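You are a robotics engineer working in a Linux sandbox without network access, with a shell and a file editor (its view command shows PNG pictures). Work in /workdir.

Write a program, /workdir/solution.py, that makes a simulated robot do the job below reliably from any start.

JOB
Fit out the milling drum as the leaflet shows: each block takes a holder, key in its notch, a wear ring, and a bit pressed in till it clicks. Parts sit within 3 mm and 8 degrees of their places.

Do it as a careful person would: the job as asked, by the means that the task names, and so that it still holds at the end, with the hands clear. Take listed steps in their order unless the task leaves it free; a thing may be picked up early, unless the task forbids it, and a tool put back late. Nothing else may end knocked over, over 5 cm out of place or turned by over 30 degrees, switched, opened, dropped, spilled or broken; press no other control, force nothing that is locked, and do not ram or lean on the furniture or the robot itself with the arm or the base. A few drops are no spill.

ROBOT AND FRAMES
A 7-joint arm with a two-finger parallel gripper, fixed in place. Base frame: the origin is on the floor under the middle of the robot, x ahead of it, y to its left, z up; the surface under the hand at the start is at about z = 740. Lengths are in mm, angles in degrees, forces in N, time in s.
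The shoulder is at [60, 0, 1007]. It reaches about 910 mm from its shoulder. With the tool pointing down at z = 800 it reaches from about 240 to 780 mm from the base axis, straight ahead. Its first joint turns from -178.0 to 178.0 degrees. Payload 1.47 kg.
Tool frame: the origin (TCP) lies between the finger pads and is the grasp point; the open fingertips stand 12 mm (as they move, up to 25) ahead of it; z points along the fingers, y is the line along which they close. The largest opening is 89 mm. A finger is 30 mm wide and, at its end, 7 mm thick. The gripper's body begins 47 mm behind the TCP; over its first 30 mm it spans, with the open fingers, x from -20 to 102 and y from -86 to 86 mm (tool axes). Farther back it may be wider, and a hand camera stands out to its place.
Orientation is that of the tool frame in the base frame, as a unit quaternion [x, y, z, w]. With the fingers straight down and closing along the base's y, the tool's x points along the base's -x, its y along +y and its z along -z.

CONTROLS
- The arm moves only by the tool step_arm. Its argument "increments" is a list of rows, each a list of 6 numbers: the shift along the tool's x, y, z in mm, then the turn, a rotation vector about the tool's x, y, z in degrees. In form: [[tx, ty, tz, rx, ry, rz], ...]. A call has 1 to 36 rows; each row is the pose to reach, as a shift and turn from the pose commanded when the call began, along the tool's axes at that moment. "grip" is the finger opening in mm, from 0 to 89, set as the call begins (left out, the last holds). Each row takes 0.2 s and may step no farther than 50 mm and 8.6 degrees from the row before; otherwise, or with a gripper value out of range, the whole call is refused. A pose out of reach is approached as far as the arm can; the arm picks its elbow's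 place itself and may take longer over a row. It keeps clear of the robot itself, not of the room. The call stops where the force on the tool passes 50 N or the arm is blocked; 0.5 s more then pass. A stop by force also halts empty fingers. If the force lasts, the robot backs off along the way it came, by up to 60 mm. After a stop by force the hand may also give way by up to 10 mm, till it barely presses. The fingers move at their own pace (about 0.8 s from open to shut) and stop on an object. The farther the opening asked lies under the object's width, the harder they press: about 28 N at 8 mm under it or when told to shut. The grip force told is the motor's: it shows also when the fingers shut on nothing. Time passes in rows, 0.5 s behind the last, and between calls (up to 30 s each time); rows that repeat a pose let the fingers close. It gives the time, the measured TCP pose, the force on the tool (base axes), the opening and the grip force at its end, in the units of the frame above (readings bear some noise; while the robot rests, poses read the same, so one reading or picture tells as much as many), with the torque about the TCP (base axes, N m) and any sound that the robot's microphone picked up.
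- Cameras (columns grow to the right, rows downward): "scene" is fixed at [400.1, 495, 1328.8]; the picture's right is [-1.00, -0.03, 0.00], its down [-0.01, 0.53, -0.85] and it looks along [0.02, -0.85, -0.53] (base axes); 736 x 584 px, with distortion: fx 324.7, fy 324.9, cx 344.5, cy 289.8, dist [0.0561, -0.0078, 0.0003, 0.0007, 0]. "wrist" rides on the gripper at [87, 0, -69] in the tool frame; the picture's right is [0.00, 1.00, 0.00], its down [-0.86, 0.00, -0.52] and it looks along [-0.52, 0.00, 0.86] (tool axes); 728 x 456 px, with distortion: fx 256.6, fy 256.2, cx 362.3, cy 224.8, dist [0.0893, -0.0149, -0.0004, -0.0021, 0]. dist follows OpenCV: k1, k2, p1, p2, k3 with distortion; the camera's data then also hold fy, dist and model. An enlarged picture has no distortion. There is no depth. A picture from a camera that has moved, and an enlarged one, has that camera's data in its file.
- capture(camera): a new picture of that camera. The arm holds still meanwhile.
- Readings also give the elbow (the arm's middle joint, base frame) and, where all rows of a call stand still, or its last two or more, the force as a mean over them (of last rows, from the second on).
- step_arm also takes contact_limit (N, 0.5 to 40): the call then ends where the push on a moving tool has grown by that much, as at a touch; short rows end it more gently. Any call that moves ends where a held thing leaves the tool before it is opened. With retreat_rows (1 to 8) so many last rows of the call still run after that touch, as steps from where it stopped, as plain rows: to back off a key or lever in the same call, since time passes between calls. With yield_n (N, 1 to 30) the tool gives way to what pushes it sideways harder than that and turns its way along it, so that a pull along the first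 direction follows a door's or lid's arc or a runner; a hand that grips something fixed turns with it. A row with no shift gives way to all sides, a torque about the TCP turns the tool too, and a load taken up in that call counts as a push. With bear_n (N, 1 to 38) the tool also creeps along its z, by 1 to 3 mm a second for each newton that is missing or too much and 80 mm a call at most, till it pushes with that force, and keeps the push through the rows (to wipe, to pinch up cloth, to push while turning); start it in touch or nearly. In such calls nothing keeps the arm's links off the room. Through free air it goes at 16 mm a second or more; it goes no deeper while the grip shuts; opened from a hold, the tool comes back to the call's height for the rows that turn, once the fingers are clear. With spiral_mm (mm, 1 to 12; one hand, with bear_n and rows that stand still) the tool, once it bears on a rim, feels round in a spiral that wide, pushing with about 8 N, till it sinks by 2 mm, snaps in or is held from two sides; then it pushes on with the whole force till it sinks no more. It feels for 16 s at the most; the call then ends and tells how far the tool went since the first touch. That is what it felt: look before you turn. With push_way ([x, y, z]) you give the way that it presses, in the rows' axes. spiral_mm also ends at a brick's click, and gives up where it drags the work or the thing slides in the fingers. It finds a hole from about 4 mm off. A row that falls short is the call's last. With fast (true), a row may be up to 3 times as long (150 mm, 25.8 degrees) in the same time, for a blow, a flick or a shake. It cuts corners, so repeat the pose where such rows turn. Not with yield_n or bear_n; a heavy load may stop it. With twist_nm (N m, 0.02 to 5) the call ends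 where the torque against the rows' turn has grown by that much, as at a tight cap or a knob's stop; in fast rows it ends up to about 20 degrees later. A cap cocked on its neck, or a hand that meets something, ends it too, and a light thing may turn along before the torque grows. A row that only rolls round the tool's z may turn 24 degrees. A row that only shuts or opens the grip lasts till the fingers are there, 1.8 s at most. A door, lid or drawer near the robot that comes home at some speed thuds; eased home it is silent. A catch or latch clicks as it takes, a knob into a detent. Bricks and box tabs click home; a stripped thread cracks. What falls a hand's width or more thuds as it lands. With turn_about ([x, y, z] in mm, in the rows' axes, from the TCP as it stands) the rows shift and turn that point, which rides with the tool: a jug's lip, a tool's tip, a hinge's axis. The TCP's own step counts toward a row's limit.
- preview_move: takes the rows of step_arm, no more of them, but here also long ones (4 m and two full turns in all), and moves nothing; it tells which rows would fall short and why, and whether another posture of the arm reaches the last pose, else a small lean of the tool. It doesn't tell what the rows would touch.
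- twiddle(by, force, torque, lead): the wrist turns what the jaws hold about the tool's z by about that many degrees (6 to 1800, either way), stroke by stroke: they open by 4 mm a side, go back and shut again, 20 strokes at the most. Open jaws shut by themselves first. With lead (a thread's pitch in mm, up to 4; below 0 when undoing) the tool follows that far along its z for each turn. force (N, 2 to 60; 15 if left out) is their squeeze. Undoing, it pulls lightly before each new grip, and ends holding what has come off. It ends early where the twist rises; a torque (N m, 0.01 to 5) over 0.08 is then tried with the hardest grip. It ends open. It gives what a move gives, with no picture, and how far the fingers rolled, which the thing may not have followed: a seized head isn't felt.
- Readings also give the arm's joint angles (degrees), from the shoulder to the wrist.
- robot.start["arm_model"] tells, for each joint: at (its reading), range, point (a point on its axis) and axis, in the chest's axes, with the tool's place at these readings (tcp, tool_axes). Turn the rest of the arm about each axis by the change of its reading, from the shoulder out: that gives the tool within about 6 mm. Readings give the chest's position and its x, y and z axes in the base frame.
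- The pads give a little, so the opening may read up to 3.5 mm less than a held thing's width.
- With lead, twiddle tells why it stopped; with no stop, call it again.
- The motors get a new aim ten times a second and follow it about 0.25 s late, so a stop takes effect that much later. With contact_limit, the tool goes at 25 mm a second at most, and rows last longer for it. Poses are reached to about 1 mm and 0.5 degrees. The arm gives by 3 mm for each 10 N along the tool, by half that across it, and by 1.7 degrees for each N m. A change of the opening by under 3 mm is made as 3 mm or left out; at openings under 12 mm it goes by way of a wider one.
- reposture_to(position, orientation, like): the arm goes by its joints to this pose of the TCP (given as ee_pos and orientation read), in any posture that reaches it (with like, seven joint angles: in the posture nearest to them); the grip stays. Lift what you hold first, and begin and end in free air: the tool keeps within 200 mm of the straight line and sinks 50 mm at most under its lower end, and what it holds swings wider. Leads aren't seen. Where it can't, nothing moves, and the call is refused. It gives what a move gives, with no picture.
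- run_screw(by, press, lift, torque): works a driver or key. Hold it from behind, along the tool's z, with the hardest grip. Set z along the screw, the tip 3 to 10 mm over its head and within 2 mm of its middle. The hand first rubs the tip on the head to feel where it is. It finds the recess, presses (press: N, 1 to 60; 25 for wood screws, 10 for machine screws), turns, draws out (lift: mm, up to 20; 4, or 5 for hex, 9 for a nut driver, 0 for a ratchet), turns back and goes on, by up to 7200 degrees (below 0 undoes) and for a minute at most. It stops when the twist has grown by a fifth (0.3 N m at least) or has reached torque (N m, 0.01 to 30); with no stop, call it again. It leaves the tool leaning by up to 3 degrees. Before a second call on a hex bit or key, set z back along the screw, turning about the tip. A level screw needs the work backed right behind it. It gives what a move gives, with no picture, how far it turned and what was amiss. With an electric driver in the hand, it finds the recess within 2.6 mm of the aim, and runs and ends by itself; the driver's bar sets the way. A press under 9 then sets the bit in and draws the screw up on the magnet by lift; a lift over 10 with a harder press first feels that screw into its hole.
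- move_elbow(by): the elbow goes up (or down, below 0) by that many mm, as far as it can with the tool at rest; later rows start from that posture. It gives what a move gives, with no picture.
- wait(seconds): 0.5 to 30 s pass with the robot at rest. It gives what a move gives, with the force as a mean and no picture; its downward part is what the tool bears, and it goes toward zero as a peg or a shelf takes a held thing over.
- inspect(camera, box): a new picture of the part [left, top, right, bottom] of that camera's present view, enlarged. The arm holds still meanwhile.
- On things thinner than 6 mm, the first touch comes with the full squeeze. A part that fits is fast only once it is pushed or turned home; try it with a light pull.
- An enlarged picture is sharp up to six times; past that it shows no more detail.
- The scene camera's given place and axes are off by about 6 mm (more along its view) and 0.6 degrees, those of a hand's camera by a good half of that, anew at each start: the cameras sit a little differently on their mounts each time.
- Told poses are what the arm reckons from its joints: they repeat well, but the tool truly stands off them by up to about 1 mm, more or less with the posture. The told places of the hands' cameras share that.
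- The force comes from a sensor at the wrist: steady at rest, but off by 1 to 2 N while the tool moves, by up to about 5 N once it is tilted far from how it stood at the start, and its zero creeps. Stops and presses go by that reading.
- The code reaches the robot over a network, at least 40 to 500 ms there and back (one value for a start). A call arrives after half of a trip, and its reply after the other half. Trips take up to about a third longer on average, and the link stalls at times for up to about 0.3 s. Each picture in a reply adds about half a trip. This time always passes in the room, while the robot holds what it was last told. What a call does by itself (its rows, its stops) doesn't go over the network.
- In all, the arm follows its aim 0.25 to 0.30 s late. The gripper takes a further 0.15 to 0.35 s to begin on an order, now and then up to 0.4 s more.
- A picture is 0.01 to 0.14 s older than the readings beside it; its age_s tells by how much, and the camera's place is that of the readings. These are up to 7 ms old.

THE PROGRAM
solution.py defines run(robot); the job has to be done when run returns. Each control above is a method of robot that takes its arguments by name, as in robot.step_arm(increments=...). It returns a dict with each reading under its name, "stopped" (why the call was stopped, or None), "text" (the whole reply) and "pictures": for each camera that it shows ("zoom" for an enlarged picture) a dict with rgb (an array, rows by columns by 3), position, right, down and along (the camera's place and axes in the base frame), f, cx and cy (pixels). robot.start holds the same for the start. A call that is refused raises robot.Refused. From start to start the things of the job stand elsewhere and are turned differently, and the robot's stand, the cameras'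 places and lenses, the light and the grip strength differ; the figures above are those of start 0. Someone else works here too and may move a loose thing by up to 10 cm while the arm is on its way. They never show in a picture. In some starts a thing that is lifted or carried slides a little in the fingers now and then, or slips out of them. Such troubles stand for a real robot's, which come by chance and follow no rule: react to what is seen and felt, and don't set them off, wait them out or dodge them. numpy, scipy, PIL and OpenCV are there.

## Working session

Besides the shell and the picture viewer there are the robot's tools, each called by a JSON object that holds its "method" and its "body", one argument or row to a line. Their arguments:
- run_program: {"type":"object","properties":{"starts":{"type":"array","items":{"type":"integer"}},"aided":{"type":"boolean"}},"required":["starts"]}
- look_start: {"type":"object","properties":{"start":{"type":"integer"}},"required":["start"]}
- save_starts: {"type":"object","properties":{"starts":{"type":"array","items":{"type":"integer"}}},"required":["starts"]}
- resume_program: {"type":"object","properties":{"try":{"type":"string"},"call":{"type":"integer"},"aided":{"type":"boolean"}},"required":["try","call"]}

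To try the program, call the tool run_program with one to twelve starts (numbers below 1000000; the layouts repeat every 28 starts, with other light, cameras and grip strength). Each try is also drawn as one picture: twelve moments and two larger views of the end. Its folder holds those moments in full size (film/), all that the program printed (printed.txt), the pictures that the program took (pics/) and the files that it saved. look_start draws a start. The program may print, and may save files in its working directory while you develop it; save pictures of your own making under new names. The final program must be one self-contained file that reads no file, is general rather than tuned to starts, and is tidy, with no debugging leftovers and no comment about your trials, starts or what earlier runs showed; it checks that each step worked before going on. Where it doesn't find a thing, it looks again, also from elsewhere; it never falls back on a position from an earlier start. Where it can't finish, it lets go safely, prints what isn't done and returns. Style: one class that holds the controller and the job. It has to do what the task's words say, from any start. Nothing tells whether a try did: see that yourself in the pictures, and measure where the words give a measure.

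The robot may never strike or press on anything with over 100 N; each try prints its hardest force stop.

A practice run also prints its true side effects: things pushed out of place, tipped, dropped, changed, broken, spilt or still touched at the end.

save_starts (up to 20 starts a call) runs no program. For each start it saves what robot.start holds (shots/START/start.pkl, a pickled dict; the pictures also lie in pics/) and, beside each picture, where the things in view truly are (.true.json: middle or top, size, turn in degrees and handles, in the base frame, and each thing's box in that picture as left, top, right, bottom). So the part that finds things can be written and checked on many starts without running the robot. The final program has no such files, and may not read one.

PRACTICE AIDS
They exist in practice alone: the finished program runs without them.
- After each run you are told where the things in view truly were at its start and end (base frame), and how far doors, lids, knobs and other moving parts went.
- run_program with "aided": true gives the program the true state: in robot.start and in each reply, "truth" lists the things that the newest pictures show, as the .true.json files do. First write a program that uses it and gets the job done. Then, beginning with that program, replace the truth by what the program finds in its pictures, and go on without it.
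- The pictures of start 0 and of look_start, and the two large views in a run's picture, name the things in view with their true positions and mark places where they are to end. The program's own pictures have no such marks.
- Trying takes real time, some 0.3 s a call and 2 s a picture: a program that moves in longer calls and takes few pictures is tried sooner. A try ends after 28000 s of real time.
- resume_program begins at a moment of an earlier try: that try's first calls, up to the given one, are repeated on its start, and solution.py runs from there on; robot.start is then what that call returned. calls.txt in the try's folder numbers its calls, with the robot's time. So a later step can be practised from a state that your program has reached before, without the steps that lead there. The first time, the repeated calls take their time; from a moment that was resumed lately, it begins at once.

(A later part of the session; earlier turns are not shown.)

```bash
cd /workdir/dev; cat p5_find.py
```

```text
    # ------------------------------------------------------------ finding the loose things

    @staticmethod
    def outline(kind, eye, keyed=False):
        """A thing's edges in its own frame, as far as it doesn't hide them from this place."""
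        edges = [EDGES[kind]] + [KEY_EDGES] * keyed
        if kind == 'ring':
            edges = [moved(T, EDGES[kind]) for T in (np.eye(4), FLIPPED)
                     if angle(eye - 5 * Z, T[:3, 2]) < 105]
        for piece in PROFILES.get(kind, ()):
            for (r0, z0), (r1, z1) in zip(piece, piece[1:]):
                side = (r0 + (r1 - r0) * (eye[2] - z0) / (z1 - z0)) / (np.hypot(*eye[:2]) + 1e-6)
                if z1 - z0 > 4 and abs(side) < 0.97 and kind != 'ring':
                    edges += [line(r0 * out + Z * z0, r1 * out + Z * z1, int((z1 - z0) / 4) + 1)
                              for out in level(heading(eye) + np.degrees(np.arccos(side)) * np.array([1, -1]))]
        edges = np.vstack(edges)
        rays = edges[:, :3] - eye
        return edges[first_hit(eye, unit(rays), SHAPES[kind] + SHAPES['key'] * keyed, 0.25)
                     > np.linalg.norm(rays, axis=1)]

    def model(self, kind, near, *ignored, keyed=False):
        """The function that gives the visible edges of such a thing, if it lies about there."""
        others = [s for s in self.obstacles(*ignored)
                  if np.linalg.norm(s.middle - near) < s.radius + 200]

        def edges(T, view):
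            found = moved(T, self.outline(kind, apply(inverse(T), view.camera[:3, 3]), keyed))
            return found[self.in_sight(view, found[:, :3], view.hand + others, 1.0)]
        return edges

    def settled(self, kind, T):
        """The pose, raised as far as needed for the thing not to sink into the bench."""
        T = T @ FLIPPED if kind == 'ring' and T[2, 2] < 0 else T
        lowest = min(apply(T, s.corners)[:, 2].min() for s in SHAPES[kind])
        return pose(Z * max(0, self.bench - lowest)) @ T

    def add(self, kind, T, mark=0.0):
        thing = SimpleNamespace(kind=kind, pose=self.settled(kind, T), mark=mark, keyed=False,
                                examined=False, block=None, home=False, clicked=False)
        self.things.append(thing)
        return thing

    def forget(self, *things):
        self.things = [t for t in self.things if not any(t is other for other in things)]

    def loose(self, *kinds):
        return [t for t in self.things if t.kind in kinds and t.block is None]

    def missing(self, kind, least=0.0):
        """How many parts of this kind aren't known, or not borne out by this share of edges."""
        return len(BLOCKS) - len([t for t in self.things if t.kind == kind and t.mark >= least])

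    def is_refuted(self, kind, spot):
        return any(np.linalg.norm(other - spot) < 20 for other in self.refuted[kind])

    def grid(self, pitch, heights):
        """Points over the bench, as an array by height, x and y of the drum's frame."""
        z, x, y = np.meshgrid(heights, np.arange(BENCH_X[0] - 50, BENCH_X[1], pitch),
                              np.arange(*BENCH_Y, pitch), indexing='ij')
        return apply(self.drum, np.stack([x, y, z], -1)).astype(np.float32)

    def rays(self, view, step=4):
        """The directions of every so many pixels of an enlarged picture."""
        rows, columns = np.indices(view.rgb.shape[:2])[:, step // 2::step, step // 2::step] - 0.5
        lens = view.lens
        return unit(np.stack([columns - lens['cx'], rows - lens['cy'], 0 * rows + lens['f']], -1)
                    @ view.camera[:3, :3].T)

    def depth(self, view, solids):
        """For each pixel, the distance of the nearest of these solids, with their rims widened."""
        ways = self.rays(view)
        far = first_hit(view.camera[:3, 3], ways.reshape(-1, 3), solids).reshape(ways.shape[:2])
        far = ndimage.minimum_filter(np.minimum(far, 5000), 2).astype(np.float32)
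        return cv2.resize(far, view.rgb.shape[1::-1], interpolation=cv2.INTER_NEAREST)

    def on_bench(self, view):
        """Which pixels look at the bench top."""
        ways, eye = self.rays(view), view.camera[:3, 3]
        spots = eye + ways * ((self.bench - eye[2]) / np.minimum(ways[..., 2:], -1e-3))
        x, y, _ = np.moveaxis(apply(inverse(self.drum), spots), -1, 0)
        inside = (x > BENCH_X[0] + 4) & (x < BENCH_X[1]) & (y > BENCH_Y[0]) & (y < BENCH_Y[1])
        return cv2.resize(inside.astype(np.uint8), view.rgb.shape[1::-1],
                          interpolation=cv2.INTER_NEAREST) > 0

    def tones(self, view):
        """How much brighter and how much bluer than the bench's wood each pixel is (logarithms)."""
        tone = np.log(cv2.GaussianBlur(view.rgb.astype(np.float32), (0, 0), 1.0) + 6)
        bare = self.on_bench(view) & (self.depth(view, view.hand + self.obstacles()) > 4000)
        warm = bare & (tone[..., 0] - tone[..., 2] > 0.4)
        if warm.mean() > 0.1 or self.wood is None:
            self.wood = np.median(tone[warm if warm.any() else bare], axis=0)
        tone -= self.wood
        return tone[..., 1], tone[..., 2] - tone[..., 0]

    def edge_layer(self, views, plane):
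        """The pictures' edges laid onto a plane's grid and averaged, as doubled-angle vectors."""
        total, count = np.zeros(plane.shape[:2], np.complex64), np.zeros(plane.shape[:2])
        for view in views:
            lab = self.sample(view, cv2.GaussianBlur(view.lab, (0, 0), 0.7), plane)
            slope = np.gradient(lab, axis=0) + 1j * np.gradient(lab, axis=1)
            doubled = (slope ** 2).sum(-1)
            doubled *= 1 / (np.abs(doubled) + 4)
            hidden = self.sample(view, self.depth(view, view.hand + self.obstacles()), plane)
            seen = np.isfinite(doubled) & (
                hidden > np.linalg.norm(plane - view.camera[:3, 3], axis=-1) - 5)
            total[seen] += doubled[seen]
            count += seen
        return total / (count + 0.3) * (count > 1)

    @staticmethod
    def match_edges(layer, edges, pitch=2.0):
        """How well these flat edges match the layer, for each place of their origin."""
        half = int(np.abs(edges[:, :2]).max() / pitch) + 3
        kernel = np.zeros((2 * half + 1,) * 2, np.complex64)
        np.add.at(kernel, tuple((edges[:, :2] / pitch).round().astype(int).T + half),
                  -(edges[:, 3] + 1j * edges[:, 4]) ** 2 / len(edges))
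        return sum(cv2.filter2D(part(layer).astype(np.float32), -1, part(kernel).copy(),
                                borderType=cv2.BORDER_CONSTANT) for part in (np.real, np.imag))

    def nearest_views(self, views, spot, count=4):
        """The pictures that show this spot best."""
        def cost(view):
            at = self.pixels(view.camera, view.lens, spot[None])[0]
            outside = (at < 10).any() or (at > np.array(view.rgb.shape[1::-1]) - 10).any()
            hidden = not self.in_sight(view, spot[None] + 8 * Z, view.hand + placed(self.drum, DRUM))
            return np.linalg.norm(view.camera[:3, 3] - spot) + 1e4 * (outside or hidden)
        return [view for view in sorted(views, key=cost)[:count] if cost(view) < 1e4]

    def find_leaflet(self, views):
        plane = self.grid(5, [2])[0]
        layers = []
        for view in views:
            bright, blue = self.tones(view)
            layers.append(self.sample(view, soft(bright, 0.05, 0.1) * soft(blue, 0.3, 0.1), plane))
        white = (np.nansum(layers, 0) / np.maximum(np.isfinite(layers).sum(0), 1)).astype(np.float32)
        local = np.stack([*np.mgrid[-260:261:5, -260:261:5], np.zeros((105, 105))], -1)
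        best = 0.15, None
        for yaw in range(-40, 41, 2):
            x, y, _ = np.moveaxis(apply(spin(Z, -yaw), local), -1, 0)
            band = (np.abs(x) < 25) & (np.abs(y) < 250)
            template = band * np.where((x > 0) & (np.abs(y) < 210), 1, -1) / (band.sum() * 0.42)
            match = cv2.filter2D(white, -1, template.astype(np.float32), borderType=cv2.BORDER_CONSTANT)
            at = np.unravel_index(match.argmax(), match.shape)
            if match[at] > best[0]:
                best = match[at], frame(plane[at] - 2 * Z, Z, self.drum[:3, :3] @ level(yaw))
        if best[1] is not None:
            self.add('leaflet', self.fit(best[1], self.model('leaflet', best[1][:3, 3]), views,
                                         (10, 7, 4, 3), [0, 0, 1e3, 1e5, 1e5, 0]))

    def find_stand(self, kind, views):
        height = STANDS[kind][1]
        plane = self.grid(2, [height])[0]
        layer = self.edge_layer(views, plane)
        matches = np.array([self.match_edges(layer, moved(spin(Z, yaw), EDGES[kind]))
                            for yaw in range(0, 90, 2)])
        turn, *at = np.unravel_index(matches.argmax(), matches.shape)
        T = frame(plane[tuple(at)] - Z * height, Z, self.drum[:3, :3] @ level(2 * turn))
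        model, views = self.model(kind, T[:3, 3]), self.nearest_views(views, plane[tuple(at)])
        T = self.fit(T, model, views, (4, 3, 2), [0, 0, 1, 1e4, 1e4, 0])
        if self.agreement(T, model, views) > 0.4:
            self.add(kind, T)

    def find_rings(self, views):
        """Finds rings on the bench, on each other, on the stands and on the drum's shell."""
        rims = np.vstack([circle(r, 0, 3 * int(r)) for r, _ in RIMS['ring']])
        patch = np.moveaxis(np.mgrid[-60:61:2, -200:201:2, 10:11][..., 0], 0, -1)
        planes = [*self.grid(2, (10, 20, 46, 50, 30))] + [apply(self.drum @ T, patch) for T in SHELL]
        for plane in planes:
            if self.missing('ring', GOOD) <= 0:
                break
            up = unit(np.cross(plane[1, 0] - plane[0, 0], plane[0, 1] - plane[0, 0]))
            match = self.match_edges(self.edge_layer(views, plane), rims)
            peaks = np.argwhere((match == ndimage.maximum_filter(match, 11)) & (match > 0.14))
            for at in sorted(map(tuple, peaks), key=lambda at: -match[at])[:8]:
                if self.missing('ring', GOOD) > 0:
                    self.try_part('ring', [frame(plane[at] - 10 * up, up, X)], views)

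    def any_ring(self, spot, model, views):
        """The best fit of a ring about this spot, be it flat, leaning or on its rim."""
        turns = np.array([frame(spot, way, (0.3, 0.7, 0.1)) @ pose(-5 * Z)
                          for way in ALL_WAYS if way[2] > -0.1])
        poses = (pose(box(*[np.arange(-15, 16, 5)] * 3))[:, None] @ turns).reshape(-1, 4, 4)
        poses = poses[apply(poses, SURFACE['ring'])[..., 2].min(1) > self.bench - 4]
        marks = 0
        for view in views:
            eye = view.camera[:3, 3]
            slope = np.linalg.norm(np.gradient(view.lab, axis=(0, 1)), axis=(0, 3))
            sharp = cv2.GaussianBlur(np.float32(soft(slope, 3, 1.5)), (0, 0),
                                     1.5 * view.lens['f'] / np.linalg.norm(eye - spot))
            behind = ((eye - spot) * poses[:, :3, 2]).sum(1) < 0
            rims = apply(np.where(behind[:, None, None], poses @ FLIPPED, poses), EDGES['ring'][:, :3])
            marks += np.sqrt(self.sample(view, sharp, rims, 0.0)).mean(1)
        return self.best_fit(poses[np.argsort(-marks)[:40]], model, views, (4, 3, 3, 2, 2, 1.5),
                             [0, 0, 0, 0, 0, 1])

    def suspect_rings(self, views):
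        """Takes a missing ring to be what props up a lying part, or else the steel that nothing
        known explains, till a close look tells."""
        for thing in sorted(self.loose('bit', 'holder'), key=lambda t: -self.middle(t)[2]):
            x, y, z = self.middle(thing)
            spot = np.array([x, y, self.bench + 5])
            propped = (abs(thing.pose[2, 2]) < 0.6
                       and 2.5 < z - self.bench - PROFILES[thing.kind][1][0][0] < 14)
            room = gap(spot + circle(15, 0, 12)[:, :3], self.obstacles(thing)).min()
            if self.missing('ring') and propped and room > 0 and not self.is_refuted('ring', spot):
                self.add('ring', pose(spot - 5 * Z))
        if not self.missing('ring'):
            return
        points = self.grid(4, np.arange(4, 90, 4))
        steel = np.maximum(0, self.evidence(views, points)[..., 2])
        blob = ndimage.gaussian_filter(steel * (gap(points, self.obstacles(), 6) > 3), 2)
        peaks = (blob == ndimage.maximum_filter(blob, 15)) & (blob > 0.2)
        for spot in points[peaks][np.argsort(-blob[peaks])]:
            best = self.nearest_views(views, spot)
            if self.missing('ring') and best:
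                T, mark = self.any_ring(spot, self.model('ring', spot), best)
                self.note('suspect', spot, mark, T)
                if not any(self.is_refuted('ring', p) for p in (spot, apply(T, 5 * Z))):
                    self.add('ring', T)

    def evidence(self, views, points):
        """For each point, how the pictures speak for a holder, a bit's head or steel there (to 1)."""
        pro, con, count = np.zeros((3, *points.shape[:-1], 3), np.float32)
        known = self.obstacles()
        for view in views:
            bright, blue = self.tones(view)
            far = self.depth(view, view.hand + known)
            grey, paint = soft(blue, 0.3, 0.1), soft(blue, 1.05, 0.15)
            dark = soft(bright, -0.85, -0.15)
            like = np.dstack([np.maximum(dark, grey * soft(bright, 0.1, -0.1)) * (1 - paint), paint,
                              np.maximum(dark, grey) * (1 - paint)])
            plain = (far > 4000) & self.on_bench(view)
            telling = np.dstack([np.maximum(plain, 0.3 * dark),
                                 np.maximum(far > 4000, soft(bright, -0.1, 0.15)), plain])
            like, telling, far = (self.sample(view, image.astype(np.float32), points, 0.0)
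                                  for image in (like, like * telling, far))
            seen = (far > np.linalg.norm(points - view.camera[:3, 3], axis=-1))[..., None]
            pro += seen * telling
            con += seen * (1 - like)
            count += seen
        return (pro * (count > 1) - 1.5 * con) / (pro + con + 0.5)

    def find_bodies(self, views):
        """Finds holders and bits where the pictures agree on dark or on blue matter."""
        pitch = 5.0
        points = self.grid(pitch, np.arange(2, 175, pitch))
        score = self.evidence(views, points)
        to_cell = pose(-points[0, 0, 0] @ self.drum[:3, :3]) @ frame(0 * Z, Z, X)
        to_cell[:3, :3] = self.drum[:3, :3].T
        for kind, channel in (('bit', 1), ('holder', 0)):
            blob = ndimage.uniform_filter(score[..., channel], 6 if kind == 'holder' else 5)
            for _ in range(10):
                at = np.unravel_index(blob.argmax(), blob.shape)
                if self.missing(kind, GOOD) <= 0 or blob[at] < 0.05:
                    break
                thing = self.try_part(kind, self.guesses(kind, points[at], score, to_cell, pitch), views)
                blob[np.linalg.norm(points - points[at], axis=-1) < 24] = -1
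                if thing:
                    taken = gap(points, placed(thing.pose, SHAPES[kind]))
                    blob[taken < 14] = -1
                    score[taken < 1] = -1

    def guesses(self, kind, spot, score, to_cell, pitch):
        """The poses about this spot in which such a part best fills the space that speaks for it."""
        if kind == 'holder':
            probes = [(barrel((18, 39), (18, 56), (18, 73))[::3], 0, 1.0),
                      (barrel((10, 4), (10, 18))[::4], 0, 0.6)]
            centre = 56
        else:
            probes = [(barrel((15, 47), (14, 62), (7, 78))[::3], 1, 1.0),
                      (barrel((6, 4), (6, 18), (6, 32))[::4], 2, 0.6)]
            centre = 59
        shifts = box(*[np.arange(-10, 11, 5)] * 2, np.arange(-20, 21, 5))
        found = []
        for way in ALL_WAYS:
            T = frame(spot - centre * way, way, (0.3, 0.7, 0.1))
            marks = -0.05 * np.maximum(0, self.bench - 3 - apply(T, SURFACE[kind])[:, 2].min()
                                       - shifts[:, 2])
            for probe, channel, weight in probes:
                cells = (apply(to_cell, apply(T, probe) + shifts[:, None]) / pitch).reshape(-1, 3)
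                marks += weight * ndimage.map_coordinates(
                    score[..., channel], cells.T[[2, 0, 1]], order=1, mode='nearest'
                ).reshape(len(shifts), -1).mean(1)
            found.append((marks.max(), pose(shifts[marks.argmax()]) @ T))
        starts = []
        for _, T in sorted(found, key=lambda entry: -entry[0]):
            if len(starts) < 7 and all(angle(T[:3, 2], S[:3, 2]) > 22 for S in starts):
                starts.append(T)
        upright = [T for _, T in (found[0], found[-1])]
        return starts + upright

    def second_thoughts(self, kind, T, model, views):
        """The best fit of a part in about this place, be it shifted or turned any way."""
        if kind == 'ring':
            leans = [0 * Z, *18 * level(np.arange(0, 360, 60)), *40 * level(np.arange(0, 360, 45))]
            starts = [T @ pose(Z * z, lean) for z in (-5, 0, 5) for lean in leans]
        else:
            guesses = [*product((T[:3, 2], -T[:3, 2], Z, -Z), 8 * np.array([0 * Z, X, Y, Z, -X, -Y, -Z])),
                       *product(ALL_WAYS, [-3 * Z])]
            starts = [frame(apply(T, Z * MIDDLE[kind]) + shift - MIDDLE[kind] * way, way, (0.3, 0.7, 0.1))
                      for way, shift in guesses]
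        return self.best_fit(starts, model, views, (6, 4, 4, 3, 2, 2), [0, 0, 0, 0, 0, 1])

    def clashes(self, kind, T, *ignored):
        """Whether a part in this pose would stick in the bench or in something else."""
        inside = apply(T, SURFACE[kind] * (0.6, 0.6, 1))
        return np.minimum(gap(inside, self.obstacles(*ignored)), inside[:, 2] - self.bench).min() < -5

    @staticmethod
    def is_open_to(T, views):
        """Whether a picture looks into a ring in this pose; edge on, it is like any straight edge."""
        return any(abs(unit(view.camera[:3, 3] - T[:3, 3]) @ T[:3, 2]) > 0.4 for view in views)

    def try_part(self, kind, starts, views):
        """Fits such a part from these poses, and keeps it if the pictures bear it out."""
        spot = apply(starts[0], Z * MIDDLE[kind])
        views = self.nearest_views(views, spot)
        if len(views) < 2:
            return None
        model = self.model(kind, spot)
        if kind == 'ring':
            T, mark = self.best_fit(starts, model, views, (3, 2.5, 2), [0, 0, 0.2, 1, 1, 1])
        else:
            T, mark = self.best_fit(starts, model, views, (8, 6, 5, 4, 3, 2, 2), [0, 0, 0, 0, 0, 1])
        if 0.22 < mark < GOOD:
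            T, mark = self.second_thoughts(kind, T, model, views)
        spot = apply(T, Z * MIDDLE[kind])
        known = any(np.linalg.norm(self.middle(t) - spot) < 20 for t in self.things if t.kind == kind)
        shown = np.mean([len(model(T, view)) for view in views]) > 22 and (
            kind != 'ring' or self.is_open_to(T, views))
        needed = GOOD if kind == 'ring' or self.is_refuted(kind, spot) else SURE
        if mark > needed and shown and not known and not self.clashes(kind, T):
            self.note('try', kind, mark, spot.round())
            return self.add(kind, T, mark)
        return None

    def find_seated(self, views):
        """Finds missing parts that are in their seats or part of the way in."""
        for (stage, kind), block in product(enumerate(PARTS), range(len(BLOCKS))):
            if self.missing(kind) > 0 and sum(t.block == block for t in self.things) == stage:
                seat = self.seat(kind, block)
                spot = apply(seat, Z * MIDDLE[kind])
                T, mark = self.best_fit(seat @ on_the_way_in(kind), self.model(kind, spot),
                                        self.nearest_views(views, spot), (4, 3, 2, 2), 1.0)
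                self.note('seated', kind, block, mark, inverse(seat) @ T)
                if mark > GOOD and (inverse(seat) @ T)[2, 3] > -3:
                    thing = self.add(kind, T, mark)
                    thing.block, thing.keyed = block, kind == 'holder'

    def find_key(self, thing, views, rolls=np.arange(0, 360, 3)):
        """Turns a holder's frame to where its key shows; returns by how much that place leads."""
        poses = thing.pose @ spin(Z, rolls)
        others = self.obstacles(thing)
        marks = np.zeros(len(rolls))
        for view in views:
            edges, owner = [], []
            for k, T in enumerate(poses):
                eye = apply(inverse(T), view.camera[:3, 3])
                rays = KEY_EDGES[:, :3] - eye
                shown = first_hit(eye, unit(rays), SHAPES['holder'] + SHAPES['key'],
                                  0.25) > np.linalg.norm(rays, axis=1)
                edges.append(moved(T, KEY_EDGES[shown]))
                owner += [k] * shown.sum()
            edges = np.vstack(edges)
            shown = self.in_sight(view, edges[:, :3], view.hand + others, 1.0)
            if shown.any():
                e = self.seek(view, edges[shown], 1.6)
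                np.add.at(marks, np.array(owner)[shown][e.inside],
                          e.clear * np.exp(-0.5 * (e.shift / 0.8) ** 2) - 0.3)
        best = marks.argmax()
        thing.pose = poses[best]
        return marks[best] - marks[np.abs(wrap(rolls - rolls[best])) > 35].max(initial=0)

    def note(self, *a):
        pass

    def find_things(self, views):
        """Adds those things to the known ones that are missing and that the pictures show."""
        if not self.loose('leaflet'):
            self.find_leaflet(views)
        for kind in STANDS:
            if not self.loose(kind):
                self.find_stand(kind, views)
        if self.missing('holder', GOOD) > 0 or self.missing('bit', GOOD) > 0:
            self.find_bodies(views)
        self.find_rings(views)
        for kind in PARTS:
            surplus = max(0, -self.missing(kind))
            self.forget(*sorted(self.loose(kind), key=lambda t: t.mark)[:surplus])
```

```bash
cd /workdir/dev; cat p6_plan.py
```

```text
    # ------------------------------------------------------------ planning

    def seat(self, kind, block):
        return self.drum @ BLOCKS[block] @ pose(Z * SEAT[kind])

    def rate(self, tools, openings, ways, solids, depth=55.0):
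        """What it costs to bring the hand to each of these poses from `depth` mm along its way;
        infinite where the arm can't get there or the hand has no room."""
        shape = tools.shape[:-2]
        ways = np.broadcast_to(ways, shape + (3,)).reshape(-1, 3)
        openings = np.broadcast_to(openings, shape).ravel().round()
        tools = tools.reshape(-1, 4, 4)
        corners = np.vstack([c for c, _ in hand_pieces(openings.max())])
        live = np.flatnonzero((tools[:, 2, 2] < -0.2)
                              & (apply(tools, corners)[..., 2].min(1) > self.bench - 3))
        costs = np.full(len(tools), np.inf)
        if len(live):
            joints, strain = self.postures(tools[live])
            costs[live] = strain + self.postures(pose(depth * ways[live]) @ tools[live], joints)[1]
            elbow, wrist = np.moveaxis(self.forward(joints)[1][:, [3, 5], None], 1, 0)
            forearm = wrist + np.linspace(0, 1, 8)[:, None] * (elbow - wrist)
            room = gap(forearm, solids, 70).min(1)
            costs[live] += np.where(room < 52, np.inf, (70 - room) / 4)
        for opening in np.unique(openings):
            points = self.hand_points(opening)
            body = points[:, 2] < -35
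            for back in (0, 0.2 * depth, 0.55 * depth, depth):
                live = np.flatnonzero(np.isfinite(costs) & (openings == opening))
                if len(live):
                    world = apply(pose(back * ways[live]) @ tools[live], points)
                    room = gap(world, solids, 16)
                    fingers = room[:, ~body].min(1)
                    rest = np.minimum(room, world[..., 2] - self.bench)[:, body].min(1)
                    blocked = (fingers < 0.5) | (rest < 2) | (world[..., 2].min(1) < self.bench + 0.9)
                    room = np.maximum(0, np.minimum(fingers, rest - 6))
                    costs[live] += np.where(blocked, np.inf, 0.8 / (1 + room / 2) ** 1.5
                                            + 0.7 * np.maximum(0, 6.5 - rest))
        for failed in self.mishaps:
            costs += 3 * ((np.linalg.norm(tools[:, :3, 3] - failed[:3, 3], axis=1) < 15)
                          & (angle(tools[:, :3, 2], failed[:3, 2]) < 20)
                          & (np.abs(tools[:, :3, 1] @ failed[:3, 1]) > 0.93))
        return costs.reshape(shape)

    def rate_grips(self, tools, widths, solids):
        """What it costs to bring the opened hand to each of these poses, by either way."""
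        upward, backward = ways_out(tools)
        openings = np.broadcast_to(widths, tools.shape[:-2]) + 8
        costs = self.rate(tools, openings, upward, solids)
        other = np.isinf(costs) & (angle(upward, backward) > 10)
        if other.any():
            costs[other] = 1 + self.rate(tools[other], openings[other], backward[other], solids)
        return costs

    def way_out(self, tool, width, solids):
        """The better way for the opened hand to come to this pose or to leave it."""
        ways = ways_out(tool)
        return ways[np.argmin(self.rate(np.array([tool, tool]), width + 8, ways, solids) + (0, 1))]

    def lying_on(self, thing, ignored=()):
        """The loose parts that weigh this one down."""
        body = apply(thing.pose, np.vstack([SURFACE[thing.kind], EDGES[thing.kind][:, :3]]))
        above = body + np.multiply.outer([8, 16, 28], Z)[:, None]
        return [t for t in self.loose('holder', 'bit', thing.kind)
                if not any(t is other for other in (thing, *ignored))
                and gap(above, placed(t.pose, SHAPES[t.kind])).min() < -3]

    def picks(self, thing, at=None, ignored=(), under=()):
        """The grips on a part, with what it costs to take it by each where it lies."""
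        T = thing.pose if at is None else at
        first_roll = heading(T[2, :3]) if abs(T[2, 2]) < 0.9 else 0
        for between in (0, 5, 10):
            poses, widths, costs = grips(thing.kind, first_roll + between)
            if at is None and self.lying_on(thing, (*ignored, *under)):
                return poses, widths, costs + np.inf
            tools = T @ poses
            costs = costs + self.rate_grips(tools, widths, self.obstacles(thing, *ignored))
            if costs.min() < np.inf:
                break
        return poses, widths, costs + 1.5 * np.abs(tools[..., 2, 1])

    def fittings(self, thing, block, poses, widths):
        """For each of these grips, the cheapest pose of the part in its seat, and its cost."""
        seat = self.seat(thing.kind, block)
        seats = seat @ spin(Z, [0] if thing.kind == 'holder' else np.arange(0, 360, 15))
        short = overhang(thing.kind, poses)
        tools = pose(np.outer(short, seat[:3, 2]))[:, None] @ seats @ poses[:, None]
        costs = self.rate(tools, widths[:, None] + 8, seat[:3, 2], self.obstacles(thing))
        return seats[costs.argmin(1)], costs.min(1) + np.where(short < RETAINED, short / 6, np.inf)

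    def direct_plan(self, thing, block, picks):
        """The cheapest way to take a part and fit it with one grip."""
        poses, widths, costs = picks
        if thing.kind == 'holder':
            chosen = np.isfinite(costs)
        else:
            chosen = np.isfinite(costs) & (np.arange(costs.shape[1]) == costs.argmin(1)[:, None])
        if not chosen.any():
            return NO_PLAN
        seats, more = self.fittings(thing, block, poses[chosen], widths[chosen])
        best = np.argmin(costs[chosen] + more)
        return SimpleNamespace(cost=(costs[chosen] + more)[best], grip=poses[chosen][best],
                               width=widths[chosen][best], goal=seats[best], thing=thing, act='fit')

    def free_spots(self, thing, count=5):
        """Open places on the bench within easy reach, with a cost for each."""
        spots = self.grid(20, [0])[0].reshape(-1, 3).astype(float)
        edge = self.inland(spots)
        room = np.min([gap(spots + Z * z, self.obstacles(thing), 120) for z in (5, 35)], 0)
        distance = np.linalg.norm((spots - self.shoulder)[:, :2], axis=1)
        costs = ((120 - room) / 25 + np.maximum(0, 150 - edge) / 40 + np.abs(distance - 450) / 120
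                 + np.linalg.norm(spots - thing.pose[:3, 3], axis=1) / 400)
        costs[(edge < 70) | (room < 45)] = np.inf
        found = []
        while len(found) < count and np.isfinite(costs.min()):
            found.append((spots[costs.argmin()], costs.min()))
            costs[np.linalg.norm(spots - found[-1][0], axis=1) < 90] = np.inf
        return found

    def rests(self, thing, spot, grip):
        """The poses in which a part held by this grip can be put down there, with their costs."""
        bearings = heading(spot - self.shoulder) + np.arange(0, 360, 30)
        found = [(pose(spot, Z * bearing), 6.0 * (thing.kind == 'bit')) for bearing in bearings]
        if thing.kind != 'ring':
            up = -grip[:3, 2] * (1, 1, 0)
            for bearing in bearings[3:10]:
                T = frame(spot, level(bearing), Z) @ spin(Z, -heading(up)) @ pose(-Z * MIDDLE[thing.kind])
                lowest = apply(T, np.vstack([SURFACE[thing.kind]] + [KEY] * thing.keyed))[:, 2].min()
                found.append((pose(Z * (self.bench - lowest)) @ T, 3.0 * (thing.kind == 'holder')
                              + angle(level(bearing), self.shoulder - spot) / 90))
        return found

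    def regrip_plan(self, thing, block, picks):
        """The cheapest way to put a part down in the open, so that it can be fitted from there."""
        poses, widths, costs = picks
        rolls = costs.argmin(1)
        styles = [k for k in np.argsort(costs.min(1))[:14] if np.isfinite(costs[k].min())]
        options = [SimpleNamespace(cost=costs[k, rolls[k]] + spot_cost + rest_cost, goal=T, thing=thing, act='shift',
                                   grip=poses[k, rolls[k]], width=widths[k, rolls[k]])
                   for spot, spot_cost in self.free_spots(thing) for k in styles
                   for T, rest_cost in self.rests(thing, spot, poses[k, rolls[k]])]
        if options:
            tools = np.array([o.goal @ o.grip for o in options])
            more = self.rate_grips(tools, [o.width for o in options], self.obstacles(thing))
            for option, cost in zip(options, more):
                option.cost += cost
        best = []
        for option in sorted(options, key=lambda o: o.cost):
            if len(best) < 4 and np.isfinite(option.cost) and all(
                    np.abs(o.goal - option.goal)[:3, 2:].max() > 0.1 for o in best):
                best.append(option)
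        for option in best if block is not None else ():
            option.cost += min(15, self.direct_plan(thing, block, self.picks(thing, option.goal)).cost)
        return min(best, key=lambda o: o.cost, default=NO_PLAN)

    def put_down_plan(self):
        """The cheapest way to be rid of the held part, as it now sits in the fingers."""
        thing = self.held
        thing.pose = self.tool @ thing.in_hand
        grip = inverse(thing.in_hand)[None, None]
        return self.regrip_plan(thing, None, (grip, np.full((1, 1), self.opening), np.zeros((1, 1))))

    def hooks(self, ring):
        """The poses in which a corner of the shut fingers dips 6 mm into a ring's hole."""
        turns = np.array([spin(level(bearing), tilt) @ spin(Z, roll) @ spin(Y, 180) for tilt, bearing, roll
                          in product((18, 28, 40), range(0, 360, 30), range(0, 360, 30))])
        tips = apply(turns, skin(box((-15.5, 15.5), (-7.5, 7.5), fingertip(0) - np.array([12, 0])), 1.5))
        lowest = tips[..., 2].min(1, keepdims=True)
        dipped = np.where((tips[..., 2] < lowest + 6)[..., None], tips[..., :2], np.nan)
        centre = (np.nanmin(dipped, 1) + np.nanmax(dipped, 1)) / 2
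        fits = np.nanmax(np.linalg.norm(dipped - centre[:, None], axis=2), 1) < 12.5
        return (pose(self.middle(ring) - Z - np.c_[centre, lowest]) @ turns)[fits]

    def rolling(self, bit):
        """The ways to roll a lying bit aside, with an edge of the shut fingertips on its collar."""
        top, side = apply(bit.pose, 50 * Z) + 21 * Z, unit(np.cross(Z, bit.pose[:3, 2]))
        leans = np.arange(-40, 41, 10)
        local = spin(Z, [[0], [180]]) @ spin(X, leans) @ pose(
            -7.5 * np.outer(np.sign(leans), Y) - Z * fingertip(0))
        return [SimpleNamespace(act='roll', tools=frame(top - lead * way, -Z, way) @ local.reshape(-1, 4, 4),
                                ways=[way], lengths=[lead + 12], strokes=[2 * lead + 24], unsure=0)
                for way in (side, -side) for lead in (12, 6, 0)]

    def pushing(self, thing):
        """The ways to push a lying part with the shut fingers, lengthwise or sideways."""
        T, is_bit = thing.pose, thing.kind == 'bit'
        radius, shank = PROFILES[thing.kind][0][-1]
        length, axis = PROFILES[thing.kind][-1][-1][1], unit(T[:3, 2] * (1, 1, 0))
        own = placed(T, SHAPES[thing.kind] + SHAPES['key'] * thing.keyed)
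        fingers = np.vstack([skin(c, 6) for c, _ in hand_pieces(0)[:8:4]])
        leans = np.arange(-36, 37, 12)
        aside, roll, *lean = np.array(list(product((-6, 0, 6), range(0, 360, 30), leans, leans))).T
        local = (pose(np.outer(aside, Y), np.c_[lean[0], lean[1], 0 * roll]) @ spin(Z, roll)
                 @ pose(-Z * fingertip(0)))
        backs, out = np.arange(10, 70, 4), (T[:3, 3] - self.shoulder) * (1, 1, 0)
        down = unit(out) * np.clip((np.linalg.norm(out) - 650) / 200, 0, 1) - Z
        # Where along the part, how far over its axis, at what angle to it, and how unsure that is.
        touches = [(0, -6, 0, 0), (shank, radius + 2.5, 0, 1), (length, -4, 180, 6 * is_bit)] + [
            (along, up, turn, unsure + 3 * is_bit) for turn in (90, -90)
            for along, up, unsure in ((50, -10, 2), (10, -5, 4), (length - 8, -4, 4))]
        found = []
        for along, up, turn, unsure in touches:
            spot, way = apply(T, Z * along) + Z * up, level(heading(axis) + turn)
            tools = frame(spot, down, way) @ local
            tools = pose(np.outer(spot[2] - apply(tools, fingers)[..., 2].min(1), Z)) @ tools
            fine = self.room(pose(-14 * way) @ tools, self.hand_points(0, 3), self.obstacles(thing), 5) > -2
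            if fine.any():
                path = pose(-np.outer(backs, way))[:, None] @ tools[fine]
                clear = gap(apply(path, fingers), own, 5).min(-1) > 4
                starts = path[clear.argmax(0), np.arange(fine.sum())]
                bites = gap(apply(pose(15 * way) @ starts, fingers), own, 5).min(-1) < -3
                costs = (unsure + np.abs(aside) / 10 + 1.5 * (roll % 90 > 0))[fine]
                spread = np.array([-1, 0, 1]) * (15 if turn % 180 else 5)
                found.append(SimpleNamespace(
                    act='shove', tools=starts, ways=level(heading(way) + spread), lengths=SHOVES,
                    strokes=SHOVES + 5, unsure=np.where(bites, costs, np.inf)))
        return found

    def nudges(self, thing):
        """The ways to move a ring or a lying part without gripping it. Each has poses of the shut
        fingers, directions, how far part and fingers go, and a cost for how unsure the outcome is."""
        lying = abs(thing.pose[2, 2]) < 0.8
        if self.lying_on(thing) or lying == (thing.kind == 'ring'):
            return []
        if thing.kind == 'ring':
            return [SimpleNamespace(act='shove', tools=self.hooks(thing), ways=level(np.arange(0, 360, 20)),
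                                    lengths=SHOVES, strokes=SHOVES + 5, unsure=0)]
        rolls = thing.kind == 'bit' and abs(thing.pose[2, 2]) < 0.2
        return self.pushing(thing) + (self.rolling(thing) if rolls else [])

    def tightness(self, spot, solids):
        """How hemmed in or out of the way this spot is for the hand."""
        reach = np.linalg.norm((spot - self.shoulder)[:2])
        return ((90 - gap(spot + np.outer((0, 40, 80), Z), solids, 90)).mean() / 12
                + max(0, reach - 700, 300 - reach) / 30)

    def shove_plan(self, thing):
        """The cheapest way to shove or roll a part out of a tight spot."""
        T, solids = thing.pose, self.obstacles(thing)
        body = apply(T, np.vstack([SURFACE[thing.kind], EDGES[thing.kind][:, :3]]))
        hand, options = self.hand_points(0, 2), []
        for nudge in self.nudges(thing):
            first = (self.rate(nudge.tools, 0, Z, solids if thing.kind == 'ring' else self.obstacles())
                     + angle(nudge.tools[:, :3, 2], -Z) / 30 + nudge.unsure)
            few = [k for k in np.argsort(first)[:150] if first[k] < np.inf]
            tools, first = nudge.tools[few], first[few]
            for way in nudge.ways if few else ():
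                least = 10
                for length, stroke in zip(nudge.lengths, nudge.strokes):
                    path = pose(np.outer((stroke - 12, stroke), way))[:, None] @ tools
                    least = np.minimum(least, self.room(path, hand, solids, 10).min(0))
                    room = gap(body + np.linspace(0, length, 12)[:, None, None] * way, solids, 10).min(1)
                    spot = self.middle(thing) + way * length
                    outward = way @ self.drum[:3, 0] < 0.2
                    if (least.max() < 1 or room.min() < min(room[0], 0) - 2
                            or self.inland(spot) < 45 + 25 * np.min(nudge.unsure) * outward):
                        break
                    costs = first + np.where(least > 1, (10 - least) / 5, np.inf)
                    top = np.argsort(costs)[:12]
                    costs = costs[top] + self.rate(path[-1, top], 0, Z, solids) / 2
                    options.append(SimpleNamespace(
                        cost=costs.min() + length / 45 + self.tightness(spot, solids), thing=thing,
                        act=nudge.act, way=way, length=length, stroke=stroke,
                        grip=inverse(T) @ tools[top[costs.argmin()]]))
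        best, at_present = NO_PLAN, self.tightness(self.middle(thing), solids)
        for option in sorted(options, key=lambda o: o.cost)[:40]:
            if option.cost < best.cost:
                shift = option.way * option.length
                easier = self.tightness(self.middle(thing) + shift, solids) < at_present - 0.3
                option.cost += min(12 if easier else np.inf, self.picks(thing, pose(shift) @ T)[2].min())
                best = min(best, option, key=lambda o: o.cost)
        return best

    def clearing_plan(self, thing, *waiting):
        """A plan that takes a loose part away from one that it keeps the fingers from."""
        def distance(other):
            return gap(apply(thing.pose, SURFACE[thing.kind]),
                       placed(other.pose, SHAPES[other.kind]), 90).min()

        near = sorted((t for t in self.loose(*PARTS) if distance(t) < 80
                       and not any(t is other for other in (thing, *waiting))), key=distance)
        blocking = self.lying_on(thing, waiting) or [
            t for t in near if np.isfinite(self.picks(thing, ignored=[t])[2]).any()] or near
        for other in blocking:
            plan = self.regrip_plan(other, None, self.picks(other, under=(thing, *waiting)))
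            if plan.cost == np.inf:
                plan = self.shove_plan(other)
            if plan.cost == np.inf and len(waiting) < 2:
                plan = self.clearing_plan(other, thing, *waiting)
            if plan.cost < np.inf:
                return plan
        return NO_PLAN

    def choose(self, kind, block):
        """The next thing to do so that this block gets a part of this kind."""
        parts = sorted(self.loose(kind), key=lambda t: (
            not t.examined, np.linalg.norm(t.pose[:3, 3] - self.seat(kind, block)[:3, 3])))
        picks, plans = [], []
        for thing in parts:
            picks.append(self.picks(thing))
            plans.append(self.direct_plan(thing, block, picks[-1]))
            if plans[-1].cost < 2.5 + thing.examined:
                return plans[-1]
        if cheapest(plans).cost > 7:
            plans += [self.regrip_plan(thing, block, p) for thing, p in zip(parts, picks)]
        if cheapest(plans).cost == np.inf:
            plans = [planner(thing) for planner in (self.shove_plan, self.clearing_plan) for thing in parts]
        if cheapest(plans).cost < np.inf:
            return cheapest(plans)
        if parts[-1].examined:
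            raise Lost(f'found no way to take a {kind}', parts[0])
        return SimpleNamespace(act='look', thing=parts[-1])
```

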